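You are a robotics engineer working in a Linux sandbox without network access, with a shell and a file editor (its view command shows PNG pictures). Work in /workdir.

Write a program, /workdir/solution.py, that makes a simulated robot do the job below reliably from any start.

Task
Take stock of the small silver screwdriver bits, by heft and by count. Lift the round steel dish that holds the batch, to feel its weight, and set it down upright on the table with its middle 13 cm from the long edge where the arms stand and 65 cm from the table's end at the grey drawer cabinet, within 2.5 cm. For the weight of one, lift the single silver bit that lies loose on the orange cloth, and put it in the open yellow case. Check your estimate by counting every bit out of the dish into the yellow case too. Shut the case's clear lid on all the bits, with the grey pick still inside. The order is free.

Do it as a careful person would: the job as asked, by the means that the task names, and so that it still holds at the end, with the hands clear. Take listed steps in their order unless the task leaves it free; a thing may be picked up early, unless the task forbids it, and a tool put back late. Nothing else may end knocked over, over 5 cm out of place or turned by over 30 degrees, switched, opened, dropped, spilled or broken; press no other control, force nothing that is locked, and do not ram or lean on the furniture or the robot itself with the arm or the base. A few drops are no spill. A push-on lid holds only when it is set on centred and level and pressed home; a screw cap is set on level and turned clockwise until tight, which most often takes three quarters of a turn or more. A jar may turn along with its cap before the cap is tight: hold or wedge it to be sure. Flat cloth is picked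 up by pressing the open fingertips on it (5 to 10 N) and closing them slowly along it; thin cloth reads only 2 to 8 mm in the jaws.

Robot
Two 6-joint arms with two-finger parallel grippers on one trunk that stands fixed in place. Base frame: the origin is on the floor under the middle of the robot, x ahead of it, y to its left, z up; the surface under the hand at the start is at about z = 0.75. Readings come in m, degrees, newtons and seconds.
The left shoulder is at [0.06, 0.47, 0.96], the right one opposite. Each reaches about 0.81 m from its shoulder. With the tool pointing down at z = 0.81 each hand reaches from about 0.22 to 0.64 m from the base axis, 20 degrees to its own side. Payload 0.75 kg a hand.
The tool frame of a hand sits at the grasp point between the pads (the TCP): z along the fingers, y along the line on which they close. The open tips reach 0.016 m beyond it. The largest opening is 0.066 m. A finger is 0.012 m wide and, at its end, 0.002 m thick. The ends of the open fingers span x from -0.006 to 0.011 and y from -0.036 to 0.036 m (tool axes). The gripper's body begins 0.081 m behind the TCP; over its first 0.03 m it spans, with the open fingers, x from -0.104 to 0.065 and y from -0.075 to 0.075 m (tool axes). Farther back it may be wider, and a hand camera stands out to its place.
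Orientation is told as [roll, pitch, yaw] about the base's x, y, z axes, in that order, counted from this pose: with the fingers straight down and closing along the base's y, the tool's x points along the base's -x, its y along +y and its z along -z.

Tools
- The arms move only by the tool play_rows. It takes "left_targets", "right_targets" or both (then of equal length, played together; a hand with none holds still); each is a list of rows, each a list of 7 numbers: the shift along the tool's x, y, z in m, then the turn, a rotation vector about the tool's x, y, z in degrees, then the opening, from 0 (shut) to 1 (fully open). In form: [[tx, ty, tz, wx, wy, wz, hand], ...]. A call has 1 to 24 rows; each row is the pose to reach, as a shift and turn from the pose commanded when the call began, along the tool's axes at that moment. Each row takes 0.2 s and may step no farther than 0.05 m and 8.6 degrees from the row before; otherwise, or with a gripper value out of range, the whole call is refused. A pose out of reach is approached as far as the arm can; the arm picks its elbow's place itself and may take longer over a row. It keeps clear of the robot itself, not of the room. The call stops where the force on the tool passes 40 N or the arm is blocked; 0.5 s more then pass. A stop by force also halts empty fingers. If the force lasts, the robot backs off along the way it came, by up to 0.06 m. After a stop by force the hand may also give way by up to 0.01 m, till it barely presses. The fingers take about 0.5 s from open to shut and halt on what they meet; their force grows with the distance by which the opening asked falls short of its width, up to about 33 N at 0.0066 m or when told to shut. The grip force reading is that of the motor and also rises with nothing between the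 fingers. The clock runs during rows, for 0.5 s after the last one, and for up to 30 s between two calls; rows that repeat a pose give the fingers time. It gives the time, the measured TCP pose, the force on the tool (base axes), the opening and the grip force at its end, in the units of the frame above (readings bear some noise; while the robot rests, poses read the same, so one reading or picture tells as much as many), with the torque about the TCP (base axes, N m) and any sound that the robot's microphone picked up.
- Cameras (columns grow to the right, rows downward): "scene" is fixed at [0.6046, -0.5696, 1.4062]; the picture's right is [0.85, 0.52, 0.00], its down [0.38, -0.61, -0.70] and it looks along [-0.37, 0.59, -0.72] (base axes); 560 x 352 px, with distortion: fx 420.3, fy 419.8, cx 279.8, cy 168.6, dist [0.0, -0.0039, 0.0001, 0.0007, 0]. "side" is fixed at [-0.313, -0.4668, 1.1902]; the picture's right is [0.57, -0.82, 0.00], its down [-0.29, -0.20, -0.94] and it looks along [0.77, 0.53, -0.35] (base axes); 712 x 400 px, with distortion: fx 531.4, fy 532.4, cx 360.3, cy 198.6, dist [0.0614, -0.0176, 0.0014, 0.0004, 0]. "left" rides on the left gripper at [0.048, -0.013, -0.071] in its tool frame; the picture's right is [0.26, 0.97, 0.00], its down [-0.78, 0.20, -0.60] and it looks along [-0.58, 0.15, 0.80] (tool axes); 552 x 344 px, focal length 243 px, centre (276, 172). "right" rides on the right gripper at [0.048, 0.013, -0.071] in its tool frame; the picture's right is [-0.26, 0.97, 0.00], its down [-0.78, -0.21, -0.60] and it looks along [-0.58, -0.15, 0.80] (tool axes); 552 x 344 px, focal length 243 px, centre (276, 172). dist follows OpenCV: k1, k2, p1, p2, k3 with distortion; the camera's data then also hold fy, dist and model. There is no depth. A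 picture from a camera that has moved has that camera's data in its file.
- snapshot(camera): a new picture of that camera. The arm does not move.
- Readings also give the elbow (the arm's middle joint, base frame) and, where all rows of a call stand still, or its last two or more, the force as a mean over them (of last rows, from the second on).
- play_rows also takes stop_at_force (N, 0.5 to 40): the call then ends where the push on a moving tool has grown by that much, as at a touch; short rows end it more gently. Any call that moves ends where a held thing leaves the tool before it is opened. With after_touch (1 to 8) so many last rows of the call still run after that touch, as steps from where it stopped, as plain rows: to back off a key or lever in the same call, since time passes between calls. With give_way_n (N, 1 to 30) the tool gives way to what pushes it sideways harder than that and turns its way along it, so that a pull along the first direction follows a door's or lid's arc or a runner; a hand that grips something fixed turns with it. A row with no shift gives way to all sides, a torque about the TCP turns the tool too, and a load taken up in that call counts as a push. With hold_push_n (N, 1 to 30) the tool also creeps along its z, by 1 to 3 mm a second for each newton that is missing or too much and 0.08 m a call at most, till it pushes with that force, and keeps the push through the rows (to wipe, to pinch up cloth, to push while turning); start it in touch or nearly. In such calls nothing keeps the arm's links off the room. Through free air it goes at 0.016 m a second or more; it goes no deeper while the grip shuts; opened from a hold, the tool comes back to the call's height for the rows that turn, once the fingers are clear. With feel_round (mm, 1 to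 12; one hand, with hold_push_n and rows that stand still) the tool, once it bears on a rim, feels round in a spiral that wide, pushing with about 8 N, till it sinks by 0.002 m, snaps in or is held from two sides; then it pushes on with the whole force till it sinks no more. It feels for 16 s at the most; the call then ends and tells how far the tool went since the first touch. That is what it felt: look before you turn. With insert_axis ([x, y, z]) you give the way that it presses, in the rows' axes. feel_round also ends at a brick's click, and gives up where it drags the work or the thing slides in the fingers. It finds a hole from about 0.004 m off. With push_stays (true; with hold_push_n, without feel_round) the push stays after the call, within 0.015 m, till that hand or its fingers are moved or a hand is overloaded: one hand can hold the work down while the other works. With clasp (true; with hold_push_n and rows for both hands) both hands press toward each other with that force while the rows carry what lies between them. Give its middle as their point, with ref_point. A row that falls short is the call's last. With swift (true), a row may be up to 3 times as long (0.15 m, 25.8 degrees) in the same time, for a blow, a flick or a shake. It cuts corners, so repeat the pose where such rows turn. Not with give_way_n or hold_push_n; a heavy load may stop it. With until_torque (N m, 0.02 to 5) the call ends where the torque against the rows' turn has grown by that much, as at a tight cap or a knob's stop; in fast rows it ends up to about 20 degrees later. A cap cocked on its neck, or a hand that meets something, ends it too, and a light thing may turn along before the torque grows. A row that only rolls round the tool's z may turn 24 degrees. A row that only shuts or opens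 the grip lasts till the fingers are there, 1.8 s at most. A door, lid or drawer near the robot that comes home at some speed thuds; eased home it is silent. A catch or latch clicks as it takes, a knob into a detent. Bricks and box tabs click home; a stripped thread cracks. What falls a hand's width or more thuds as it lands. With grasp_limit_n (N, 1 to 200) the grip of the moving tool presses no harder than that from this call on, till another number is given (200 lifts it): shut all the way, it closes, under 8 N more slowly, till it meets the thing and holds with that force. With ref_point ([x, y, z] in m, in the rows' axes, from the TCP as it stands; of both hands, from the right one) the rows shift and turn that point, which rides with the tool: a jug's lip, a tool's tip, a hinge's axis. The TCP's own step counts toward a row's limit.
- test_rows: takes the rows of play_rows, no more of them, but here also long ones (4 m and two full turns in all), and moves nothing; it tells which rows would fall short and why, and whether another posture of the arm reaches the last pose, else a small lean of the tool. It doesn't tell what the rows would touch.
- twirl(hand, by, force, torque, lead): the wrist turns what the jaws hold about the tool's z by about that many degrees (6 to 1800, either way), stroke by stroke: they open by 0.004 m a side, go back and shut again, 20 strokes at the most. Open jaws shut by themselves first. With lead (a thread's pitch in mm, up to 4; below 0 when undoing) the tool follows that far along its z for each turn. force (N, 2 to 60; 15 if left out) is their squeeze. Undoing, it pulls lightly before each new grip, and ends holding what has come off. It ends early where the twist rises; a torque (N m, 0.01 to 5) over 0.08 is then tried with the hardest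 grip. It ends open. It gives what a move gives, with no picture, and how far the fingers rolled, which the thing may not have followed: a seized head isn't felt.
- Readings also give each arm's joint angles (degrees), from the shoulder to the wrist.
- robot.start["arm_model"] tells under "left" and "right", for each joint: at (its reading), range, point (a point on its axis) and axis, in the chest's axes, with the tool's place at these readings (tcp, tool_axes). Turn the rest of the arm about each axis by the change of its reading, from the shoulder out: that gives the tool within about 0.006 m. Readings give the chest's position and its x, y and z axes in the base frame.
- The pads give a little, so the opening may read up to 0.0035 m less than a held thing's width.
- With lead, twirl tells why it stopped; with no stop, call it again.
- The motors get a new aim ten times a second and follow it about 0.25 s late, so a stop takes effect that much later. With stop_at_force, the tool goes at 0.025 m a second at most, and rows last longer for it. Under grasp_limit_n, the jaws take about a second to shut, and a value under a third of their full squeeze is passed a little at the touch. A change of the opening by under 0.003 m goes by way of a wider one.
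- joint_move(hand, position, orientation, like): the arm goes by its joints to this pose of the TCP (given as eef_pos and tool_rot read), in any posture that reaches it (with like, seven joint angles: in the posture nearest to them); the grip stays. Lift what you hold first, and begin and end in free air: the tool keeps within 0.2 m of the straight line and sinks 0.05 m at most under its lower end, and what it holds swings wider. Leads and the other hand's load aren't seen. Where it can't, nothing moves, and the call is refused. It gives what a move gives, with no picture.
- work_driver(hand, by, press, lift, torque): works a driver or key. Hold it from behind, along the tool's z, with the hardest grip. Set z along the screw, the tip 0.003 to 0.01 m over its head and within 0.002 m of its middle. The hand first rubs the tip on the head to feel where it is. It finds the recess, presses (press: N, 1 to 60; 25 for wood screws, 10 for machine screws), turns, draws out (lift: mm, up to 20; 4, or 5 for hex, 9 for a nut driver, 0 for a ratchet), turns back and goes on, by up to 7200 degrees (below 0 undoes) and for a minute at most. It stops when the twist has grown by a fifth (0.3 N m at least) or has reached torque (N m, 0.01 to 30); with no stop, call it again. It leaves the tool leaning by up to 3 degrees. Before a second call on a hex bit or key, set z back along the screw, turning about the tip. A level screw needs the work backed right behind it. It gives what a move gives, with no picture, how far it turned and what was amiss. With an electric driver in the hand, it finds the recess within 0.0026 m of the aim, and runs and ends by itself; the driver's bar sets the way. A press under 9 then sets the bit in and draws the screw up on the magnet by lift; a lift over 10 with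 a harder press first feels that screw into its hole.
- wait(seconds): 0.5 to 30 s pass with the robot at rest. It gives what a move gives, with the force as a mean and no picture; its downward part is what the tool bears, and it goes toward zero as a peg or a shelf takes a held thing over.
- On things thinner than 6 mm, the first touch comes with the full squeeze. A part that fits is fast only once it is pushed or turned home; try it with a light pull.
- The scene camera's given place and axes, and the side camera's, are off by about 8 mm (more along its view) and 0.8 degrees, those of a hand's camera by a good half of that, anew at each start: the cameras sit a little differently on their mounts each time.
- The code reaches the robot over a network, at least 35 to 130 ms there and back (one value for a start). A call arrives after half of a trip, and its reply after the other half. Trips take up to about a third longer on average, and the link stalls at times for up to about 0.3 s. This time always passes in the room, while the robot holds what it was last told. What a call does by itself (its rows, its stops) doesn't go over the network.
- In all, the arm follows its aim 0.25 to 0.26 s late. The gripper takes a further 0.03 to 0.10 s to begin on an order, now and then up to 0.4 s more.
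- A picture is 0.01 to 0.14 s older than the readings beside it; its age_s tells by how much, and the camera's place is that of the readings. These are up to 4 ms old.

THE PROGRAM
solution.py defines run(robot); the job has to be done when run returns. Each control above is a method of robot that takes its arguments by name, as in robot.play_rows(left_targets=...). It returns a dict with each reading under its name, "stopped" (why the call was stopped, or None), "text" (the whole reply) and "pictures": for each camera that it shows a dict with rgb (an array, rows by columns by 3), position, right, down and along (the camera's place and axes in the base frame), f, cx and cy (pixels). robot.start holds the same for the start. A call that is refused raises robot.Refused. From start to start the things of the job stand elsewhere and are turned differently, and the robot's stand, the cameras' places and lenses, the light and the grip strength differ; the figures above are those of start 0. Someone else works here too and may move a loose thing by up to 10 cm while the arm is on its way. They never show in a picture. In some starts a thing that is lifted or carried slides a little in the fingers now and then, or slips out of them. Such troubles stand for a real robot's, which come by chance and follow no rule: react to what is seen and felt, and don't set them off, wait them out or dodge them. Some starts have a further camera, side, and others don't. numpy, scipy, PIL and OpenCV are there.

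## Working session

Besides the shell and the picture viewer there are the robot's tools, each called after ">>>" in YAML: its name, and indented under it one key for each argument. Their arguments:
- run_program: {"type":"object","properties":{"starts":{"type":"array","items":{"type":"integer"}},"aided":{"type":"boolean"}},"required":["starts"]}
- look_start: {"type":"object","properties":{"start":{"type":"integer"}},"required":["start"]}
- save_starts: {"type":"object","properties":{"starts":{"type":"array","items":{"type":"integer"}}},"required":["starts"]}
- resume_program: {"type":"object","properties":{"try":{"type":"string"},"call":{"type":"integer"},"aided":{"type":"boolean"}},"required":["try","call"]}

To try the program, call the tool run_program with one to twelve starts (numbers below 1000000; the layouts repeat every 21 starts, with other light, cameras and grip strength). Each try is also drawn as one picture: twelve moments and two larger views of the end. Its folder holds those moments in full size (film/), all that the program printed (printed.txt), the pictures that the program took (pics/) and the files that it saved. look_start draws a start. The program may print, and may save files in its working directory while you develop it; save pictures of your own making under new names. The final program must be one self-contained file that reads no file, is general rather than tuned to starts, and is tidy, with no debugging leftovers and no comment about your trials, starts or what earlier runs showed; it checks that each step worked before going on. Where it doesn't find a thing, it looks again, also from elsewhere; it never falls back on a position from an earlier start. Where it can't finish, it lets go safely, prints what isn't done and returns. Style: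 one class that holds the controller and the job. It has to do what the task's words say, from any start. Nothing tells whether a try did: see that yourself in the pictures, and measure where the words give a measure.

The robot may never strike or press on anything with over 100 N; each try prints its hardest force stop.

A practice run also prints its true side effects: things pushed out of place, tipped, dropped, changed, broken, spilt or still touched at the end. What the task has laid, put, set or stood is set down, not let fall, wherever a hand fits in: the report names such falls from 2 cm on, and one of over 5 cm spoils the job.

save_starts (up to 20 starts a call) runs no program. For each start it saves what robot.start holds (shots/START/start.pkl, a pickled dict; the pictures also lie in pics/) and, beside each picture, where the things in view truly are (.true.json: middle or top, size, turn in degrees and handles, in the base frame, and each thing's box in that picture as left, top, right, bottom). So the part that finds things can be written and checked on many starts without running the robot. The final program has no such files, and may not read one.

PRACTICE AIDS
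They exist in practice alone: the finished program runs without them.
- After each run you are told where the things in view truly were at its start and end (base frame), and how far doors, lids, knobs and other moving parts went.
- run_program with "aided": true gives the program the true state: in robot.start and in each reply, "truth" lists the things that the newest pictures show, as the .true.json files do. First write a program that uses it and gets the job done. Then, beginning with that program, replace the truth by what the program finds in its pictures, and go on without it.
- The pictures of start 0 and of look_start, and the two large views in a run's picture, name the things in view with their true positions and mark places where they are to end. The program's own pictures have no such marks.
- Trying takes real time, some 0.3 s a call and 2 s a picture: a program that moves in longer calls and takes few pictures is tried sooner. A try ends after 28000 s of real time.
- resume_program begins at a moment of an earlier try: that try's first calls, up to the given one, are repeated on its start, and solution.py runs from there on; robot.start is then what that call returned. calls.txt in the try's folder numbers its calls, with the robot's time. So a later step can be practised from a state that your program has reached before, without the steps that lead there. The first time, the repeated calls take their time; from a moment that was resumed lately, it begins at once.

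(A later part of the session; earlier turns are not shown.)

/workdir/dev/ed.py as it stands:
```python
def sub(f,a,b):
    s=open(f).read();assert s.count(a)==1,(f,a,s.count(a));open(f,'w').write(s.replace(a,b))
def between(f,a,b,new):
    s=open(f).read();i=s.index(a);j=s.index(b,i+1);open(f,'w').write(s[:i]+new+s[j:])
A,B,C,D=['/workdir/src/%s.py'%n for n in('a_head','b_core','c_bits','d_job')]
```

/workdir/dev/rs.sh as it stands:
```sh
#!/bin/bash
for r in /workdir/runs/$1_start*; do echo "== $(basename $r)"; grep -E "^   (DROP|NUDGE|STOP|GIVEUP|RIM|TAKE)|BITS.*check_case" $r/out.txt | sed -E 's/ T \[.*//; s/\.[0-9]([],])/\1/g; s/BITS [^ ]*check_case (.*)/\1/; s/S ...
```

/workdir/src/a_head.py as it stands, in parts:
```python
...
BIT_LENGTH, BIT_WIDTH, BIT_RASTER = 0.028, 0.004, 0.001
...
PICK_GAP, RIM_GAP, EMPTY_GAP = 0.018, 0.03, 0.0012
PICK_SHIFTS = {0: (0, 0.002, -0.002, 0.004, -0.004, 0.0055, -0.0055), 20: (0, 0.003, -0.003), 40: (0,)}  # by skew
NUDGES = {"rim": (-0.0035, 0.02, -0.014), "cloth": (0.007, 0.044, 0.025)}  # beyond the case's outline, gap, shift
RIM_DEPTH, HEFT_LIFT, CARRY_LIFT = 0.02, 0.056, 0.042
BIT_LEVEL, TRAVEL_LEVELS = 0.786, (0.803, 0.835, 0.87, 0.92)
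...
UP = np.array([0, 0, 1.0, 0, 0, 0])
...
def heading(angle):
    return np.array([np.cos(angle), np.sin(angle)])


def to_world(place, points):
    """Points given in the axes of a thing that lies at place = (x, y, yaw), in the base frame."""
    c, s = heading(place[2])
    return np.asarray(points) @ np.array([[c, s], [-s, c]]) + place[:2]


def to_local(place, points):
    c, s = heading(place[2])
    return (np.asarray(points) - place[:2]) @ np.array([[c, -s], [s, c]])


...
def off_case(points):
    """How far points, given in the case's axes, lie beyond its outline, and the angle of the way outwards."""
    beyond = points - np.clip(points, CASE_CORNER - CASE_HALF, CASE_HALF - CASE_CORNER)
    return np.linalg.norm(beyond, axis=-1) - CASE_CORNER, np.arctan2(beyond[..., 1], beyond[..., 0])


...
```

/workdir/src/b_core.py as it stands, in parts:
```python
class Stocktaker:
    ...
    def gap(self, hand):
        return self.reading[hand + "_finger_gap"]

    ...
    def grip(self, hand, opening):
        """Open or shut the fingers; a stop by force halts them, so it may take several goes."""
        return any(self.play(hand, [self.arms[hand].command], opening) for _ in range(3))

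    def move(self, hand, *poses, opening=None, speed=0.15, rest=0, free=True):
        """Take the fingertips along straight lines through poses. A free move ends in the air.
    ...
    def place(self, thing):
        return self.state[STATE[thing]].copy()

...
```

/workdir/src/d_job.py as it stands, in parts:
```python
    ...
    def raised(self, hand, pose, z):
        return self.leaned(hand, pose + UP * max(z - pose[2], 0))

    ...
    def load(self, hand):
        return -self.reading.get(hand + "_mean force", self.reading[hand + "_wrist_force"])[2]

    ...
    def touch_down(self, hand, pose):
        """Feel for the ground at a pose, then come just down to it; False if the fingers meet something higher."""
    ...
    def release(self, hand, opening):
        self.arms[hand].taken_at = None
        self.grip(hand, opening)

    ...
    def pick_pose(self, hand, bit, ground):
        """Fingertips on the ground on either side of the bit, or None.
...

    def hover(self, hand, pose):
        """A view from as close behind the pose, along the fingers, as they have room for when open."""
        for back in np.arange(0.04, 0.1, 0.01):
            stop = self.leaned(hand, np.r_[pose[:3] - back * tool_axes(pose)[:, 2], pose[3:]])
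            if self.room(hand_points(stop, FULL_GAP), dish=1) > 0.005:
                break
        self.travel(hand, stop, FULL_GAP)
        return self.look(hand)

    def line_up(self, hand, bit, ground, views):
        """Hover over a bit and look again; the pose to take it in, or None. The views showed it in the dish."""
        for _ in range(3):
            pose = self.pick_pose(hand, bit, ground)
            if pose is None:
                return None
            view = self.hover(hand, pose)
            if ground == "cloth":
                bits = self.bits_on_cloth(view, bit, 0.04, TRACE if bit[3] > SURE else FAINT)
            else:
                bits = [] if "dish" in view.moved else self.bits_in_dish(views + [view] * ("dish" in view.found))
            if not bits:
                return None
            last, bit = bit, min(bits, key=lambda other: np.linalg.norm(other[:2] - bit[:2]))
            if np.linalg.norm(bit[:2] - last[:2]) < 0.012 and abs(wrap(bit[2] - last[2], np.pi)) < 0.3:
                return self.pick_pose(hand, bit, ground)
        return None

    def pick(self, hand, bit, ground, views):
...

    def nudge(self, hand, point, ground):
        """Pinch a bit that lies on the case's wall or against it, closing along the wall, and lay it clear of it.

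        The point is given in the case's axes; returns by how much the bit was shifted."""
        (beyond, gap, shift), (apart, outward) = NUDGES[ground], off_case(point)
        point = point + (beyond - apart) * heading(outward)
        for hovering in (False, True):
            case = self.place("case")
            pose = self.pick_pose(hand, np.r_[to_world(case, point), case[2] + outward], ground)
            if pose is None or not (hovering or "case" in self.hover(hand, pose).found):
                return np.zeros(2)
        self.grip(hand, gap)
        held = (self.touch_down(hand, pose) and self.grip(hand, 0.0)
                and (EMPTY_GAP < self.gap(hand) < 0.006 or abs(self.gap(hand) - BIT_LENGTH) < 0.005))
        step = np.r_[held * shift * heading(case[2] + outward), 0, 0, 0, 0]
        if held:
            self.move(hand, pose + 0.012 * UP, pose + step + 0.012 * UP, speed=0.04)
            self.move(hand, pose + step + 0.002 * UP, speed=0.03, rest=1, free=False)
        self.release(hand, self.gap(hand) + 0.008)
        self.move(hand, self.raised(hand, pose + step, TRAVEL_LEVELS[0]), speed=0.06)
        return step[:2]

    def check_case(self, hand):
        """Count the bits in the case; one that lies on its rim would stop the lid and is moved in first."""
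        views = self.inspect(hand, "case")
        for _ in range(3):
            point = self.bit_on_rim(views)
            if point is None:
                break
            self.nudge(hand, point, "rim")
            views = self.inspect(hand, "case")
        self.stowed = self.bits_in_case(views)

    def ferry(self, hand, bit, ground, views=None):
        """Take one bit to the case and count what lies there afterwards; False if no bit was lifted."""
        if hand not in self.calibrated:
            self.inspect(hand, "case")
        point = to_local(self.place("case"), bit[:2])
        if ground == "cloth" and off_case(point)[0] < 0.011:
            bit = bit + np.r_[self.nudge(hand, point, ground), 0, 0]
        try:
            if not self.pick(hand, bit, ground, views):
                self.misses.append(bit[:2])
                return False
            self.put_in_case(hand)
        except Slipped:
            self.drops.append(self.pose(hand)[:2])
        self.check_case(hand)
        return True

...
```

```bash
cd /workdir && python3 - <<'EOF'
exec(open('dev/ed.py').read())
sub(A,'''NUDGES = {"rim": (-0.0035, 0.02, -0.014), "cloth": (0.007, 0.044, 0.025)}  # beyond the case's outline, gap, shift
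''','''CASE_BERTH = 0.02  # nearer to the case, the fingers have no room on both sides of a bit
NUDGES = {"rim": (-0.0035, -0.0035, 0.02, -0.014),  # beyond the case's outline: to come down, to pinch; gap; shift
          "cloth": (0.017, 0.007, 0.044, 0.025)}
''')
between(D,'''    def nudge(self, hand, point, ground):''','''    def check_case(self, hand):''','''    def nudge(self, hand, point, ground):
        """Pinch a bit that lies on the case's wall or by it, closing along the wall, and lay it clear of it.

        The point is given in the case's axes; returns by how much the bit was shifted."""
        (landing, pinch, gap, shift), (apart, outward) = NUDGES[ground], off_case(point)
        point = point + (landing - apart) * heading(outward)
        for hovering in (False, True):
            case = self.place("case")
            pose = self.pick_pose(hand, np.r_[to_world(case, point), case[2] + outward], ground)
            if pose is None or not (hovering or "case" in self.hover(hand, pose).found):
                return np.zeros(2)
        away = np.r_[heading(case[2] + outward), 0, 0, 0, 0]
        self.grip(hand, gap)
        held = self.touch_down(hand, pose)
        if held and apart < landing:
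            pose += UP * (self.pose(hand)[2] - pose[2]) + away * (max(apart, pinch) - landing)
            self.move(hand, pose, speed=0.025, rest=1, free=False)
        held = held and self.grip(hand, 0.0) and EMPTY_GAP < self.gap(hand) < BIT_LENGTH + 0.005
        if held:
            self.move(hand, pose + 0.012 * UP, pose + shift * away + 0.012 * UP, speed=0.04)
            pose += shift * away
            self.move(hand, pose + 0.002 * UP, speed=0.03, rest=1, free=False)
        self.release(hand, self.gap(hand) + 0.008)
        self.move(hand, self.raised(hand, pose, TRAVEL_LEVELS[0]), speed=0.06)
        return held * shift * away[:2]

''')
sub(D,'''        point = to_local(self.place("case"), bit[:2])
        if ground == "cloth" and off_case(point)[0] < 0.011:
            bit = bit + np.r_[self.nudge(hand, point, ground), 0, 0]
''','''        if self.hemmed_in(bit, ground):
            bit = bit + np.r_[self.nudge(hand, to_local(self.place("case"), bit[:2]), ground), 0, 0]
''')
sub(D,'''                return self.pick_pose(hand, bit, ground)
        return None
''','''                return None if self.hemmed_in(bit, ground) else self.pick_pose(hand, bit, ground)
        return None
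''')
sub(D,'''    def hover(self, hand, pose):''','''    def hemmed_in(self, bit, ground):
        return ground == "cloth" and off_case(to_local(self.place("case"), bit[:2]))[0] < CASE_BERTH

    def hover(self, hand, pose):''')
EOF
grep -n "NUDGE" runs/026_start*/out.txt | head -0; grep -n -B12 "NUDGE rim" runs/026_start13/out.txt | cut -c1-190 | head -30
```

```text
121-113 count_out/ferry/check_case/inspect/look_at l LOOK  case [390.4, 38.3] 0.1 T[398.0, 41.0] dish [363.8, 197.5] T[374.0, 199.0] 
122-114 count_out/ferry/check_case/inspect/look_at/travel l t 179.4 to [321.0, 47.9, 845.0] [-8.0, 0.0, 0.0] err [0.0, 0.8, -0.0] gap 0.066 Fz -1.0  
123-115 count_out/ferry/check_case/inspect/look_at l LOOK  case [390.3, 38.8] 0.1 T[398.0, 41.0] 
124-   RIM [-21.0, 63.0] T [[383.0, 89.0, 757.0], [388.0, 216.0, 766.0], [356.0, 32.0, 752.0]]
125-116 count_out/ferry/check_case/nudge/hover/travel l t 183.8 to [369.2, 100.6, 801.0] [-90.0, 0.0, 0.0] err [1.8, -1.3, 1.8] gap 0.066 Fz 5.4  
126-117 count_out/ferry/check_case/nudge/hover l LOOK  case [389.9, 38.9] 0.0 T[398.0, 41.0] 
127-119 count_out/ferry/check_case/nudge/touch_down l t 186.8 to [368.9, 100.6, 770.0] [-90.0, 0.0, 0.0] err [-0.3, 2.0, -0.9] gap 0.0198 Fz 4.6  
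128-120 count_out/ferry/check_case/nudge/touch_down l t 188.2 to [368.9, 100.6, 759.0] [-90.0, 0.0, 0.0] err [-0.3, -0.7, 3.4] gap 0.02 Fz 10.1  
129-121 count_out/ferry/check_case/nudge/touch_down l t 189.3 to [368.9, 100.6, 772.4] [-90.0, 0.0, 0.0] err [-1.7, 1.4, -3.4] gap 0.0198 Fz -8.2  
130-122 count_out/ferry/check_case/nudge/touch_down l t 190.5 to [368.9, 100.6, 766.4] [-90.0, 0.0, 0.0] err [1.7, -2.1, 2.1] gap 0.0198 Fz 3.4  
131-123 count_out/ferry/check_case/nudge/touch_down l t 191.7 to [368.9, 100.6, 762.4] [-90.0, 0.0, 0.0] err [0.2, -0.7, 0.5] gap 0.0198 Fz 4.3  
132-126 count_out/ferry/check_case/nudge l t 194.9 to [368.9, 100.6, 803.0] [-90.0, 0.0, 0.0] err [-0.1, 1.3, -0.4] gap 0.0079 Fz -8.6  
133:   NUDGE rim [-21.0, 63.0] [0.0, -0.0]
```

```bash
cd /workdir && python3 - <<'EOF'
exec(open('dev/ed.py').read())
sub(D,'''        held = held and self.grip(hand, 0.0) and EMPTY_GAP < self.gap(hand) < BIT_LENGTH + 0.005
''','''        held = (held and self.grip(hand, 0.0)
                and (EMPTY_GAP < self.gap(hand) < 0.006 or abs(self.gap(hand) - BIT_LENGTH) < 0.005))
''')
EOF
(cat src/*.py dev/wrap.py dev/rim.py; echo "SALT, WALL = 1, 0.3") > solution.py; python3 -c "import ast;ast.parse(open('/workdir/solution.py').read())"
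```

```text
(no output)
```

>>> run_program:
  starts: [0,2,8,13]
  aided: true

```text
start 0: the program ran to its end; ended at 709 s after 367 calls; force stops 0; side effects: none; picture: runs/027_start0/film.png
truly, at the start (base frame, m): steel parts dish middle [0.38, -0.25, 0.771], turned -90.0 degrees; orange work table top [0.69, 0.372, 0.75], turned -90.0 degrees; driver bit middle [0.316, -0.03, 0.752], turned -90.0 degrees; yellow bit case middle [0.399, -0.06, 0.756], turned -90.0 degrees; driver bit middle [0.396, -0.235, 0.766], turned -90.0 degrees; driver bit middle [0.366, -0.265, 0.766], turned -90.0 degrees; bit case lid middle [0.465, -0.06, 0.786], turned to 125.3 degrees (shut 0.0, open 180.0); plastic opening pick middle [0.393, -0.019, 0.755], turned -90.0 degrees; blue parts tray middle [0.62, -0.27, 0.759], turned -87.0 degrees
truly, at the end (base frame, m): steel parts dish middle [0.371, 0.101, 0.771], turned -98.0 degrees; orange work table top [0.69, 0.372, 0.75], turned -90.0 degrees; driver bit middle [0.388, -0.085, 0.756], turned 179.0 degrees; yellow bit case middle [0.4, -0.057, 0.756], turned -91.0 degrees; driver bit middle [0.387, -0.108, 0.756], turned 179.0 degrees; driver bit middle [0.398, -0.007, 0.757], turned -46.0 degrees; bit case lid middle [0.401, -0.057, 0.766], turned to 0.0 degrees (shut 0.0, open 180.0); blue parts tray middle [0.62, -0.27, 0.759], turned -87.0 degrees; dusting brush middle [0.644, -0.47, 0.754], turned -6.0 degrees
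truly, parts that move: bit case lid turns from 0 (shut) to 180 (open) degrees: 125.3 at the start, 0 to 126.3 on the way, 0 at the end; dryer heat switch slides from 0 (shut) to 9 (open) mm: -0 at the start, -0 to -0 on the way, -0 at the end; socket box switch turns from -12 (shut) to 12 (open) degrees: 12 at the start, 12 to 12 on the way, 12 at the end; dryer power switch slides from 0 (shut) to 9 (open) mm: -0 at the start, -0 to -0 on the way, -0 at the end
One bit weighs 0.6 N; the joints tell no finer than about 1 N.
slipped at 40 stow_loose_bit/fetch_from_cloth/ferry
One bit weighs 0.1 N; the joints tell no finer than about 1 N.
The dish with its batch weighs about 2.6 N.
slipped at 130 count_out/ferry
slipped at 156 count_out/ferry
By count the batch is 2 bits; 2 bits in all are seen in the case.
Not done: 1 of the bits could not be found again.

start 2: the program ran to its end; ended at 500 s after 293 calls; force stops 0; side effects: none; picture: runs/027_start2/film.png
truly, at the start (base frame, m): steel parts dish middle [0.33, -0.15, 0.771], turned -90.0 degrees; driver bit middle [0.266, 0.07, 0.752], turned -90.0 degrees; yellow bit case middle [0.349, 0.04, 0.756], turned -90.0 degrees; driver bit middle [0.346, -0.135, 0.766], turned -90.0 degrees; driver bit middle [0.316, -0.165, 0.766], turned -90.0 degrees; bit case lid middle [0.415, 0.04, 0.786], turned to 125.3 degrees (shut 0.0, open 180.0); plastic opening pick middle [0.343, 0.081, 0.755], turned -90.0 degrees; blue parts tray middle [0.57, -0.17, 0.759], turned -87.0 degrees; hair dryer cord middle [0.576, 0.208, 0.756]; dusting brush middle [0.594, -0.369, 0.754], turned -6.0 degrees
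truly, at the end (base frame, m): steel parts dish middle [0.328, 0.206, 0.771], turned -83.0 degrees; driver bit middle [0.345, 0.014, 0.756], turned 5.0 degrees; yellow bit case middle [0.352, 0.041, 0.756], turned -87.0 degrees; driver bit middle [0.346, -0.006, 0.756], turned 2.0 degrees; driver bit middle [0.333, 0.094, 0.756], turned -179.0 degrees; bit case lid middle [0.353, 0.041, 0.766], turned to 0.0 degrees (shut 0.0, open 180.0); dusting brush middle [0.594, -0.369, 0.754], turned -6.0 degrees; hair dryer cord middle [0.576, 0.208, 0.756]; plastic opening pick middle [0.342, 0.076, 0.755], turned -91.0 degrees; hair dryer middle [0.595, 0.631, 0.792], turned -99.0 degrees
truly, parts that move: bit case lid turns from 0 (shut) to 180 (open) degrees: 125.3 at the start, 0 to 126.1 on the way, 0 at the end; dryer heat switch slides from 0 (shut) to 9 (open) mm: -0 at the start, -0 to -0 on the way, -0 at the end; dryer power switch slides from 0 (shut) to 9 (open) mm: -0 at the start, -0 to -0 on the way, -0 at the end; socket box switch turns from -12 (shut) to 12 (open) degrees: 12 at the start, 12 to 12 on the way, 12 at the end
One bit weighs 0.0 N; the joints tell no finer than about 1 N.
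slipped at 40 stow_loose_bit/fetch_from_cloth/ferry
One bit weighs 0.0 N; the joints tell no finer than about 1 N.
The dish with its batch weighs about 3.6 N.
slipped at 129 count_out/ferry
slipped at 155 count_out/ferry
By count the batch is 2 bits; 3 bits in all are seen in the case.

start 8: the program ran to its end; ended at 566 s after 321 calls; force stops 0; side effects: none; picture: runs/027_start8/film.png
truly, at the start (base frame, m): steel parts dish middle [0.33, -0.1, 0.771], turned -90.0 degrees; driver bit middle [0.266, 0.12, 0.752], turned -90.0 degrees; yellow bit case middle [0.349, 0.09, 0.756], turned -90.0 degrees; driver bit middle [0.346, -0.085, 0.766], turned -90.0 degrees; driver bit middle [0.316, -0.115, 0.766], turned -90.0 degrees; bit case lid middle [0.415, 0.09, 0.786], turned to 125.3 degrees (shut 0.0, open 180.0); plastic opening pick middle [0.343, 0.131, 0.755], turned -90.0 degrees; hair dryer cord middle [0.576, 0.258, 0.756]; blue parts tray middle [0.57, -0.12, 0.759], turned -87.0 degrees
truly, at the end (base frame, m): steel parts dish middle [0.324, 0.253, 0.771], turned -89.0 degrees; driver bit middle [0.334, 0.065, 0.756], turned -2.0 degrees; yellow bit case middle [0.348, 0.093, 0.756], turned -90.0 degrees; driver bit middle [0.329, 0.1, 0.756], turned -52.0 degrees; driver bit middle [0.333, 0.044, 0.756], turned -179.0 degrees; bit case lid middle [0.349, 0.093, 0.766], turned to 0.0 degrees (shut 0.0, open 180.0); plastic opening pick middle [0.342, 0.135, 0.755], turned -91.0 degrees; hair dryer cord middle [0.576, 0.258, 0.756]; dusting brush middle [0.594, -0.319, 0.754], turned -6.0 degrees
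truly, parts that move: bit case lid turns from 0 (shut) to 180 (open) degrees: 125.3 at the start, 0 to 127.1 on the way, 0 at the end; dryer heat switch slides from 0 (shut) to 9 (open) mm: -0 at the start, -0 to -0 on the way, -0 at the end; socket box switch turns from -12 (shut) to 12 (open) degrees: 12 at the start, 12 to 12 on the way, 12 at the end
One bit weighs 0.0 N; the joints tell no finer than about 1 N.
slipped at 45 stow_loose_bit/fetch_from_cloth/ferry
One bit weighs 0.0 N; the joints tell no finer than about 1 N.
The dish with its batch weighs about 3.1 N.
slipped at 158 count_out/ferry
slipped at 184 count_out/ferry
By count the batch is 2 bits; 3 bits in all are seen in the case.

start 13: the program ran to its end; ended at 543 s after 325 calls; force stops 0; side effects: none; picture: runs/027_start13/film.png
truly, at the start (base frame, m): steel parts dish middle [0.38, -0.15, 0.771], turned -90.0 degrees; orange work table top [0.69, 0.472, 0.75], turned -90.0 degrees; driver bit middle [0.316, 0.07, 0.752], turned -90.0 degrees; yellow bit case middle [0.399, 0.04, 0.756], turned -90.0 degrees; driver bit middle [0.396, -0.135, 0.766], turned -90.0 degrees; driver bit middle [0.366, -0.165, 0.766], turned -90.0 degrees; bit case lid middle [0.465, 0.04, 0.786], turned to 125.3 degrees (shut 0.0, open 180.0); plastic opening pick middle [0.393, 0.081, 0.755], turned -90.0 degrees; hair dryer cord middle [0.626, 0.208, 0.756]; blue parts tray middle [0.62, -0.17, 0.759], turned -87.0 degrees
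truly, at the end (base frame, m): steel parts dish middle [0.374, 0.201, 0.771], turned -84.0 degrees; orange work table top [0.69, 0.472, 0.75], turned -90.0 degrees; driver bit middle [0.47, 0.095, 0.756], turned -29.0 degrees; yellow bit case middle [0.437, 0.049, 0.756], turned -111.0 degrees; driver bit middle [0.416, 0.027, 0.756], turned -22.0 degrees; driver bit middle [0.404, 0.008, 0.756], turned -25.0 degrees; bit case lid middle [0.5, 0.024, 0.784], turned to 129.4 degrees (shut 0.0, open 180.0); dryer heat switch middle [0.599, 0.587, 0.798], slid to -0.0 (shut 0.0, open 0.009); dryer power switch middle [0.626, 0.583, 0.808], slid to -0.0 (shut 0.0, open 0.009); plastic opening pick middle [0.443, 0.085, 0.755], turned -125.0 degrees; dusting brush middle [0.644, -0.37, 0.754], turned -6.0 degrees
truly, parts that move: bit case lid turns from 0 (shut) to 180 (open) degrees: 125.3 at the start, 125.3 to 129.4 on the way, 129.4 at the end; dryer heat switch slides from 0 (shut) to 9 (open) mm: -0 at the start, -0 to -0 on the way, -0 at the end; dryer power switch slides from 0 (shut) to 9 (open) mm: -0 at the start, -0 to -0 on the way, -0 at the end
One bit weighs 0.0 N; the joints tell no finer than about 1 N.
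slipped at 39 stow_loose_bit/fetch_from_cloth/ferry
The dish with its batch weighs about 2.7 N.
slipped at 87 count_out/ferry
slipped at 113 count_out/ferry
By count the batch is 2 bits; 3 bits in all are seen in the case.
giveup: a pose is out of the arm's reach
Not done: shutting the lid (a pose is out of the arm's reach).
giveup: a pose is out of the arm's reach
```

```bash
cd /workdir && dev/rs.sh 027; echo; grep -n "nudge" runs/027_start13/out.txt | sed -E 's/count_out\/|stow_loose_bit\/|fetch_from_cloth\///g' | cut -c1-170 | head -70
```

```text
== 027_start0
T; DROP wall -40 -39; -; n=0 | NUDGE cloth [-40, -36] [-25, 0]; T; -; n=1 | T; T; DROP wall -41 34; -; n=1 | T; DROP rim -8 61; -; n=1 | NUDGE cloth [-41, 35] [-0, -0]; NUDGE cloth [-43, 33] [-25, -0]; T; -; n=2 | T; 
== 027_start13
T; DROP rim -16 57; -; n=1 | T; T; DROP wall -43 -4; -; n=1 | T; DROP wall -42 -40; -; n=1 | NUDGE cloth [-41, -46] [-0, 0]; T; -; n=2 | NUDGE cloth [-41, -7] [-0, -0]; NUDGE cloth [-46, -7] [-0, 0]; NUDGE cloth [-43, -4] [-23, 9]; T; RIM [-35, -49]; NUDGE rim [-35, -49] [0, -0]; -; n=3 | GIVEUP Traceback (most recent call last):; GIVEUP Traceback (most recent call last):; 
== 027_start2
T; DROP wall -43 -23; -; n=0 | NUDGE cloth [-48, -18] [-25, -0]; T; -; n=1 | T; T; DROP wall -40 -3; -; n=1 | T; DROP wall -13 69; -; n=2 | NUDGE cloth [-49, -5] [-0, -0]; NUDGE cloth [-48, -14] [-25, -0]; T; -; n=3 | 
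== 027_start8
T; DROP wall -20 -69; -; n=0 | NUDGE cloth [-16, -69] [0, -0]; NUDGE cloth [-12, -72] [0, -25]; T; -; n=1 | T; T; DROP wall -40 -9; -; n=1 | T; DROP rim -30 9; -; n=2 | NUDGE cloth [-45, -11] [-0, -0]; NUDGE cloth [-49, -10] [-25, -0]; T; -; n=3 | 

142:128 ferry/nudge/hover/travel l t 211.7 to [336.6, -5.3, 790.2] [-1.0, -1.0, -1.0] err [1.5, -2.7, 1.7] gap 0.066 Fz 5.1  
143:129 ferry/nudge/hover l LOOK  case [390.4, 41.2] -0.6 T[397.0, 42.0] 
144:131 ferry/nudge/touch_down l t 214.8 to [337.0, -5.2, 759.0] [-1.0, 0.0, 0.0] err [-1.6, 1.0, -0.5] gap 0.044 Fz 4.8  
145:132 ferry/nudge/touch_down l t 216.2 to [337.0, -5.2, 748.0] [-1.0, 0.0, 0.0] err [0.6, 0.1, 1.2] gap 0.044 Fz 5.7  
146:133 ferry/nudge/touch_down l t 217.2 to [337.0, -5.2, 745.0] [-1.0, 0.0, 0.0] err [1.0, -0.7, 4.2] gap 0.0447 Fz 12.7  
147:134 ferry/nudge/touch_down l t 218.3 to [337.0, -5.2, 759.2] [-1.0, 0.0, 0.0] err [-1.6, 5.9, -9.0] gap 0.044 Fz -7.7  
148:135 ferry/nudge/touch_down l t 219.5 to [337.0, -5.2, 753.2] [-1.0, 0.0, 0.0] err [0.4, -1.8, 0.9] gap 0.044 Fz -6.4  
149:136 ferry/nudge/touch_down l t 220.8 to [337.0, -5.2, 749.2] [-1.0, 0.0, 0.0] err [1.4, -3.3, 4.8] gap 0.044 Fz 4.0  
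150:137 ferry/nudge/touch_down l t 222.0 to [337.0, -5.2, 748.2] [-1.0, 0.0, 0.0] err [2.7, -2.2, 5.6] gap 0.044 Fz 4.6  
151:138 ferry/nudge/touch_down l t 223.2 to [337.0, -5.2, 747.2] [-1.0, 0.0, 0.0] err [1.2, 0.3, 2.8] gap 0.044 Fz 3.8  
152:139 ferry/nudge/touch_down l t 224.1 to [337.0, -5.2, 746.2] [-1.0, 0.0, 0.0] err [1.4, -2.0, 3.9] gap 0.044 Fz 3.6  
153:140 ferry/nudge l t 225.3 to [347.0, -5.3, 750.2] [-1.0, 0.0, 0.0] err [2.1, -1.4, 4.5] gap 0.044 Fz 3.3  
154:143 ferry/nudge l t 229.5 to [347.0, -5.3, 803.0] [-1.0, -2.0, -1.0] err [0.6, 1.1, 1.1] gap 0.0079 Fz -4.5  
215:194 ferry/nudge/hover/travel l t 318.8 to [339.6, 35.0, 790.0] [0.0, 0.0, 0.0] err [-2.8, 1.1, -2.1] gap 0.0656 Fz 4.7  
216:195 ferry/nudge/hover l LOOK  case [392.5, 42.6] 0.1 T[400.0, 44.0] 
217:197 ferry/nudge/touch_down l t 321.8 to [339.5, 35.1, 759.0] [0.0, 0.0, 0.0] err [1.6, -1.7, 1.8] gap 0.0436 Fz 5.1  
218:198 ferry/nudge/touch_down l t 323.2 to [339.5, 35.1, 748.0] [0.0, 0.0, 0.0] err [1.8, -1.6, 2.2] gap 0.0436 Fz 8.7  
219:199 ferry/nudge/touch_down l t 324.3 to [339.5, 35.1, 760.2] [0.0, 0.0, 0.0] err [-3.1, 4.3, -7.3] gap 0.0436 Fz -7.6  
220:200 ferry/nudge/touch_down l t 325.5 to [339.5, 35.1, 754.2] [0.0, 0.0, 0.0] err [0.3, -0.7, 0.2] gap 0.0436 Fz -7.1  
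221:201 ferry/nudge/touch_down l t 326.7 to [339.5, 35.1, 750.2] [0.0, 0.0, 0.0] err [3.1, -3.0, 3.6] gap 0.0436 Fz 3.4  
222:202 ferry/nudge/touch_down l t 327.8 to [339.5, 35.1, 749.2] [0.0, 0.0, 0.0] err [0.9, -2.1, 4.0] gap 0.0436 Fz 2.7  
223:203 ferry/nudge/touch_down l t 329.0 to [339.5, 35.1, 748.2] [0.0, 0.0, 0.0] err [0.3, -1.4, 4.2] gap 0.0436 Fz 4.3  
224:204 ferry/nudge/touch_down l t 330.2 to [339.5, 35.1, 747.2] [0.0, 0.0, 0.0] err [0.6, -1.4, 4.4] gap 0.0436 Fz 3.8  
225:205 ferry/nudge l t 331.3 to [349.5, 35.2, 751.5] [0.0, 0.0, 0.0] err [2.2, -1.9, 4.8] gap 0.0436 Fz 3.6  
226:208 ferry/nudge l t 335.3 to [349.5, 35.2, 803.0] [0.0, 0.0, 0.0] err [1.3, -0.4, 0.4] gap 0.0079 Fz -8.5  
234:213 ferry/nudge/hover/travel l t 349.7 to [342.0, 36.0, 790.0] [-0.0, 0.0, 0.0] err [-0.7, 1.5, -1.7] gap 0.066 Fz 5.1  
235:214 ferry/nudge/hover l LOOK  case [395.5, 43.0] -0.2 T[405.0, 44.0] 
236:216 ferry/nudge/touch_down l t 352.7 to [342.5, 36.2, 759.0] [-0.0, 0.0, 0.0] err [-1.3, 2.2, -2.9] gap 0.044 Fz 4.6  
237:217 ferry/nudge/touch_down l t 353.8 to [342.5, 36.2, 748.0] [-0.0, 0.0, 0.0] err [3.0, -1.3, 1.8] gap 0.044 Fz 4.2  
238:218 ferry/nudge/touch_down l t 355.0 to [342.5, 36.2, 759.8] [-0.0, 0.0, 0.0] err [1.0, 0.2, -1.7] gap 0.044 Fz -8.1  
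239:219 ferry/nudge/touch_down l t 356.1 to [342.5, 36.2, 753.8] [-0.0, 0.0, 0.0] err [1.1, -3.0, 3.5] gap 0.044 Fz 4.4  
240:220 ferry/nudge/touch_down l t 357.3 to [342.5, 36.2, 749.8] [-0.0, 0.0, 0.0] err [0.1, -1.5, 1.2] gap 0.044 Fz 4.0  
241:221 ferry/nudge/touch_down l t 358.3 to [342.5, 36.2, 748.8] [-0.0, 0.0, 0.0] err [0.3, -1.1, 1.1] gap 0.044 Fz 7.1  
242:222 ferry/nudge l t 359.4 to [349.5, 36.1, 749.9] [-0.0, 0.0, 0.0] err [-0.5, 1.0, 0.6] gap 0.044 Fz 3.7  
243:225 ferry/nudge l t 363.1 to [349.5, 36.1, 803.0] [-0.0, 0.0, 0.0] err [-2.1, 2.8, -2.8] gap 0.0079 Fz -8.7  
257:236 ferry/nudge/hover/travel l t 393.6 to [376.6, 64.4, 790.0] [-22.0, 0.0, 0.0] err [-0.0, 0.9, -1.0] gap 0.066 Fz 3.4  
258:237 ferry/nudge/hover l LOOK  case [427.2, 49.2] -21.7 T[437.0, 50.0] 
259:239 ferry/nudge/touch_down l t 396.6 to [376.3, 64.5, 759.0] [-22.0, 0.0, 0.0] err [-1.4, 3.0, -1.4] gap 0.044 Fz 5.0  
260:240 ferry/nudge/touch_down l t 398.0 to [376.3, 64.5, 748.0] [-22.0, 0.0, 0.0] err [1.3, -1.7, 2.3] gap 0.044 Fz 6.3  
261:241 ferry/nudge/touch_down l t 399.1 to [376.3, 64.5, 760.3] [-22.0, 0.0, 0.0] err [0.4, -0.7, 0.7] gap 0.044 Fz -7.2  
262:242 ferry/nudge/touch_down l t 400.5 to [376.3, 64.5, 754.3] [-22.0, 0.0, 0.0] err [0.7, -1.8, 1.2] gap 0.044 Fz 5.4  
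263:243 ferry/nudge/touch_down l t 401.7 to [376.3, 64.5, 750.3] [-22.0, 0.0, 0.0] err [-0.5, -0.4, 0.1] gap 0.044 Fz 4.5  
264:244 ferry/nudge l t 402.8 to [384.7, 61.1, 750.4] [-22.0, 0.0, 0.0] err [-0.6, -0.1, -0.2] gap 0.044 Fz 3.5  
265:246 ferry/nudge l t 405.8 to [361.5, 70.4, 762.4] [-22.0, 0.0, 0.0] err [-0.3, -1.1, 1.6] gap 0.0253 Fz -6.3  
266:247 ferry/nudge l t 407.1 to [361.5, 70.4, 752.4] [-22.0, 0.0, 0.0] err [0.7, -0.6, 0.1] gap 0.0253 Fz 5.1  
267:249 ferry/nudge l t 409.9 to [361.5, 70.4, 803.0] [-22.0, 0.0, 0.0] err [-2.8, 1.1, -1.8] gap 0.0332 Fz -8.6  
291:272 ferry/check_case/nudge/hover/travel l t 450.1 to [378.5, 15.8, 801.3] [-22.0, -1.0, -2.0] err [0.6, -1.3, -1.1] gap 0.0656 Fz 3.5  
292:273 ferry/check_case/nudge/hover l LOOK  case [427.9, 48.5] -21.5 T[437.0, 49.0] 
293:275 ferry/check_case/nudge/touch_down l t 453.5 to [379.7, 14.8, 770.3] [-21.0, -1.0, -2.0] err [-0.6, 1.6, -1.5] gap 0.0198 Fz 3.5  
294:276 ferry/check_case/nudge/touch_down l t 454.6 to [379.7, 14.8, 759.3] [-21.0, -1.0, -2.0] err [2.1, -0.3, 3.6] gap 0.0198 Fz 7.1  
295:277 ferry/check_case/nudge/touch_down l t 455.8 to [379.7, 14.8, 772.9] [-21.0, -1.0, -2.0] err [-2.2, 0.7, -3.1] gap 0.0198 Fz -8.9  
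296:278 ferry/check_case/nudge/touch_down l t 457.0 to [379.7, 14.8, 766.9] [-21.0, -1.0, -2.0] err [1.9, -2.1, 2.3] gap 0.0198 Fz 0.3  
297:279 ferry/check_case/nudge/touch_down l t 458.1 to [379.7, 14.8, 762.9] [-21.0, -1.0, -2.0] err [0.9, 2.2, 0.6] gap 0.0198 Fz 2.7  
298:280 ferry/check_case/nudge/touch_down l t 459.1 to [379.7, 14.8, 761.9] [-21.0, -1.0, -2.0] err [-0.3, -0.2, 0.8] gap 0.0198 Fz 3.1  
299:283 ferry/check_case/nudge l t 462.6 to [379.7, 14.8, 803.0] [-21.0, -1.0, -2.0] err [-0.6, -0.7, 0.6] gap 0.0079 Fz -8.5  
```

```bash
cd /workdir && sed -n 243,257p runs/027_start13/out.txt | sed -E 's/count_out\/|stow_loose_bit\/|fetch_from_cloth\///g' | cut -c1-200; grep -A14 GIVEUP runs/027_start13/out.txt | head -16 | cut -c1-150; grep -B6 GIVEUP runs/027_start13/out.txt | head -7 | cut -c1-170
```

```text
225 ferry/nudge l t 363.1 to [349.5, 36.1, 803.0] [-0.0, 0.0, 0.0] err [-2.1, 2.8, -2.8] gap 0.0079 Fz -8.7  
   NUDGE cloth [-46.0, -7.0] [-0.0, 0.0]
226 ferry/pick/line_up/hover/travel l t 367.6 to [347.0, 36.3, 790.0] [-98.0, 0.0, 0.0] err [2.2, -2.9, 3.1] gap 0.066 Fz 5.7  
227 ferry/pick/line_up/hover l LOOK  case [427.4, 48.1] -21.7 MOVED T[437.0, 50.0] 
   BITS ferry/pick/line_up [(387.0, 63.0, 45, 0.47)] T [[471.0, 96.0, 756.0], [415.0, 27.0, 756.0], [394.0, 62.0, 752.0]]
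229 ferry/pick/line_up/hover/travel l t 375.3 to [383.1, 66.9, 790.0] [45.0, 0.0, 0.0] err [-1.0, -0.2, 0.5] gap 0.066 Fz 5.2  
230 ferry/pick/line_up/hover l LOOK  case [427.5, 49.2] -21.7 T[437.0, 50.0] dish [363.4, 199.4] T[374.0, 201.0] 
   BITS ferry/pick/line_up [(384.0, 62.0, 45, 0.31)] T [[471.0, 96.0, 756.0], [415.0, 27.0, 756.0], [394.0, 62.0, 752.0]]
232 look_at/travel l t 382.7 to [399.8, 9.3, 870.0] [-98.0, 5.0, -5.0] err [-0.2, 1.1, 0.0] gap 0.066 Fz -4.6  
233 look_at l LOOK  case [427.6, 49.2] -21.7 T[437.0, 50.0] 
   BITS fetch_from_cloth [] T [[471.0, 96.0, 756.0], [415.0, 27.0, 756.0], [394.0, 62.0, 752.0]]
234 look_at/travel l t 387.9 to [237.3, -4.5, 870.0] [-52.0, 0.0, 0.0] err [0.7, -1.4, -0.9] gap 0.066 Fz -2.1  
235 look_at l LOOK  case [427.5, 49.0] -21.7 T[437.0, 50.0] 
   BITS fetch_from_cloth [(385.0, 61.0, 45, 0.55)] T [[471.0, 96.0, 756.0], [415.0, 27.0, 756.0], [394.0, 62.0, 752.0]]
236 ferry/nudge/hover/travel l t 393.6 to [376.6, 64.4, 790.0] [-22.0, 0.0, 0.0] err [-0.0, 0.9, -1.0] gap 0.066 Fz 3.4  
   GIVEUP Traceback (most recent call last):
  File "solution.py", line 1311, in attempt
    step()
    ~~~~^^
  File "solution.py", line 1293, in shut_lid
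    self.travel(hand, at(BEHIND_LID, 0.86), 0.0)
    ~~~~~~~~~~~^^^^^^^^^^^^^^^^^^^^^^^^^^^^^^^^^
  File "solution.py", line 878, in travel
    self.move(hand, *route, goal, opening=gap, rest=1)
    ~~~~~~~~~^^^^^^^^^^^^^^^^^^^^^^^^^^^^^^^^^^^^^^^^^
  File "solution.py", line 1360, in w
    r = orig(self, *a, **k); after(self, r, a, k); return r
  File "solution.py", line 424, in move
    if self.follow(hand, track[1:], self.arms[hand].opening if opening is None else opening, rest, free):
       ~~~~~~~~~~~^^^^^^^^^^^^^^^^^^^^^^^^^^^^^^^^^^^^^^^^^^^^^^^^^^^^^^^^^^^^^^^^^^^^^^^^^^^^^^^^^^^^^^
--
298 shut_lid/inspect/look_at/travel l t 488.8 to [382.5, 101.0, 850.0] [-49.0, 0.0, 0.0] err [0.2, 1.1, -4.3] gap 0.066 Fz -2.4  
299 shut_lid/inspect/look_at l LOOK  case [428.6, 47.9] -21.5 T[437.0, 49.0] dish [364.0, 199.8] T[374.0, 201.0] 
300 shut_lid/inspect/look_at/travel l t 492.0 to [433.3, 117.7, 845.0] [-94.0, 0.0, 0.0] err [0.7, 0.5, 2.0] gap 0.066 Fz -1.7  
301 shut_lid/inspect/look_at l LOOK  case [428.3, 47.9] -21.4 T[437.0, 49.0] 
302 shut_lid/travel l t 496.0 to [409.7, 55.2, 860.0] [-21.0, -2.0, 0.0] err [-2.4, -1.0, -0.4] gap 0.066 Fz -0.5  
303 shut_lid l LOOK  case [428.5, 48.0] -21.4 T[437.0, 49.0] dish [363.8, 199.7] T[374.0, 201.0] 
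   GIVEUP Traceback (most recent call last):
```

```bash
cd /workdir && python3 - <<'EOF'
import pickle
L=pickle.load(open('runs/027_start13/log.pkl','rb'))
for i in list(range(221,228))+[140,141,142,205,206,207]:
    n,kw,r,s=L[i]
    print(i,n,r.get('time_s'),r.get('left_eef_pos'),r.get('left_finger_gap'),r.get('left_gripper_force'),r.get('left_wrist_force'),r.get('heard'),r.get('stopped'))
EOF
ls runs/027_start13 runs/027_start13/film; sed -n 222,228p runs/027_start13/calls.txt | cut -c1-150
```

```text
221 play_rows 358.3 [0.3509, 0.0266, 0.7646] 0.044 0.2 [4.0, -6.1, 7.1] None None
222 play_rows 359.4 [0.3572, 0.0287, 0.7652] 0.044 0.0 [-12.1, 18.3, 3.7] None None
223 play_rows 360.4 [0.3575, 0.0285, 0.7648] 0.0 25.9 [-12.2, 18.1, 3.6] None None
224 play_rows 361.3 [0.3577, 0.0282, 0.7646] 0.0079 0.0 [-13.3, 17.9, 4.8] None None
225 play_rows 363.1 [0.3557, 0.0308, 0.8148] 0.0079 0.0 [-2.0, 1.9, -8.7] None None
226 play_rows 367.6 [0.3535, 0.0221, 0.8079] 0.066 0.0 [4.3, -3.8, 5.7] None None
227 snapshot None None None None None None None
140 play_rows 225.3 [0.3551, -0.0148, 0.7697] 0.044 0.3 [-15.0, 23.1, 3.3] None None
141 play_rows 226.8 [0.3559, -0.0146, 0.7696] 0.0 25.5 [-9.7, 14.6, 3.6] None None
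142 play_rows 227.7 [0.356, -0.0146, 0.7696] 0.0079 0.1 [-10.8, 16.1, 3.4] None None
205 play_rows 331.3 [0.3589, 0.025, 0.7711] 0.0436 0.1 [-14.0, 18.6, 3.6] None None
206 play_rows 332.8 [0.3597, 0.0254, 0.7708] 0.0 18.5 [-12.4, 17.3, 3.0] None None
207 play_rows 333.7 [0.3598, 0.0252, 0.7709] 0.0079 0.1 [-6.4, 9.4, 3.4] None None
runs/027_start13:
calls.txt
film
film.png
log.pkl
out.txt
pics
printed.txt
solution.py
views.pkl

runs/027_start13/film:
00_0s.png
01_27s.png
02_51s.png
03_77s.png
04_104s.png
05_134s.png
06_179s.png
07_229s.png
08_290s.png
09_363s.png
10_450s.png
11_543s.png
222 359.4 s play_rows
223 360.4 s play_rows
224 361.3 s play_rows
225 363.1 s play_rows
226 367.6 s play_rows
227 367.6 s snapshot
228 374.4 s play_rows
```

View /workdir/runs/027_start13/film/09_363s.png

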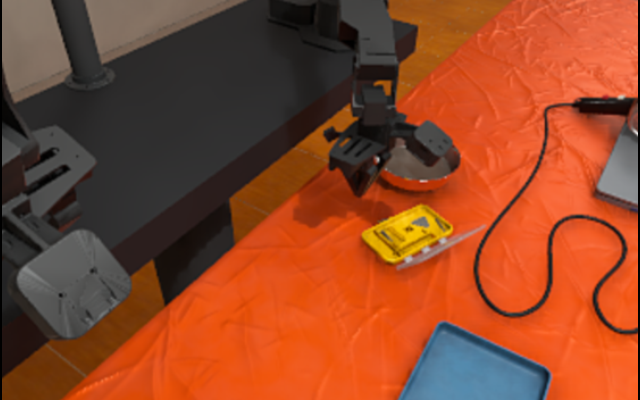

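```bash
cd /workdir && python3 - <<'EOF'
import cv2, numpy as np
ims=[cv2.resize(cv2.imread('runs/027_start13/film/%s.png'%n)[140:300,310:530],None,fx=2,fy=2,interpolation=cv2.INTER_CUBIC) for n in('08_290s','09_363s','10_450s')]
cv2.imwrite('view/cmp13.png',np.hstack(ims))
EOF
cat dev/harness.py
```

```text
# ---- development harness: displace a thing first, then let the program believe it is still at its old place ----
def disturbed(R, P):
    C = Stocktaker
    seed = int(abs(sum(R.start['left_eef_pos']) * 1e4 + sum(R.start['right_tool_rot']) * 1e3 + R.start['left_wrist_force'][0] * 70)); rng = np.random.default_rng(seed + SALT)
    kind = KINDS[rng.integers(len(KINDS))]
    J = C(R); J.survey(); old = {t: J.place(t) for t in ('case', 'dish')}
    while True:
        d = heading(rng.uniform(0, 7)) * rng.uniform(0.05, 0.1)
        if kind == 'case' and -0.035 < d[0] < 0.05 and -0.045 < d[1] < CASE_DY: break
        if kind == 'dish' and J.room(dish_points(old['dish'][:2] + d, 0)) > 0.008 and old['dish'][0] + d[0] > 0.275 and old['dish'][0] + d[0] < old['case'][0] + 0.05: break
        if kind == 'bit':
            t = old['case'][:2] + [-0.083, 0.03] + d
            if BIT_X[0] < t[0] < BIT_X[1] and J.room(np.array([[*t, 0.75]]), 1) > 0.015: break
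    yaw = rng.uniform(-8, 8) if kind == 'case' else rng.uniform(-90, 90)
    print('HARNESS', kind, (d * 1e3).round(), round(yaw)); P('HARNESS', kind, d, yaw)
    if kind == 'case':
        h = J.hand_for(J.place('case')); J.inspect(h, 'case')
        J.travel(h, J.over_case(h, -0.005, -0.039, 0.79), 0.014); J.look(h)
        J.move(h, J.over_case(h, -0.005, -0.039, 0.7555), speed=.03, free=False); J.grip(h, 0)
        p = J.pose(h) + [*d, 0.001, yaw, 0, 0]
        J.move(h, p, speed=.04, free=False); J.grip(h, 0.012); J.move(h, p + 0.08 * UP, speed=0.06)
    elif kind == 'dish':
        for _ in range(3):
            if J.carry_dish(old['dish'][:2] + d): break
    else:
        h = J.hand_for(J.place('case')); J.inspect(h, 'case')
        for _ in range(3):
            if J.pick(h, np.r_[old['case'][:2] + [-0.083, 0.03], np.pi / 2, 0.5], 'cloth', None): break
        p = J.pick_pose(h, np.r_[t, np.radians(90 + yaw), 0.5], 'cloth') + 0.002 * UP; print('put', t.round(3), p[3:].round())
        J.travel(h, p + 0.03 * UP); J.move(h, p, speed=0.03, free=False); J.release(h, 0.012); J.move(h, p + 0.06 * UP)
    for h in list(J.busy): J.park(h)
    R.start = {**R.start, **J.reading, 'pictures': {h: R.snapshot(camera=h)['pictures'][h] for h in HANDS}}
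    P('HARNESS done', len(R.log))
    K = C(R)
    for h in HANDS:
        for a in ('command', 'slip', 'lag'): setattr(K.arms[h], a, getattr(J.arms[h], a))
    if kind != 'bit':
        name = 'carry_dish' if kind == 'dish' else 'put_in_case'; orig = getattr(K, name); left = [1]
        def fooled(*a, **k):
            if left and (kind == 'case' or K.plan_carry(a[0])[0] in K.calibrated):
                left.pop(); K.state[STATE[kind]] = old[kind]; P('HARNESS fooled')
            return orig(*a, **k)
        setattr(K, name, fooled)
    return K
```

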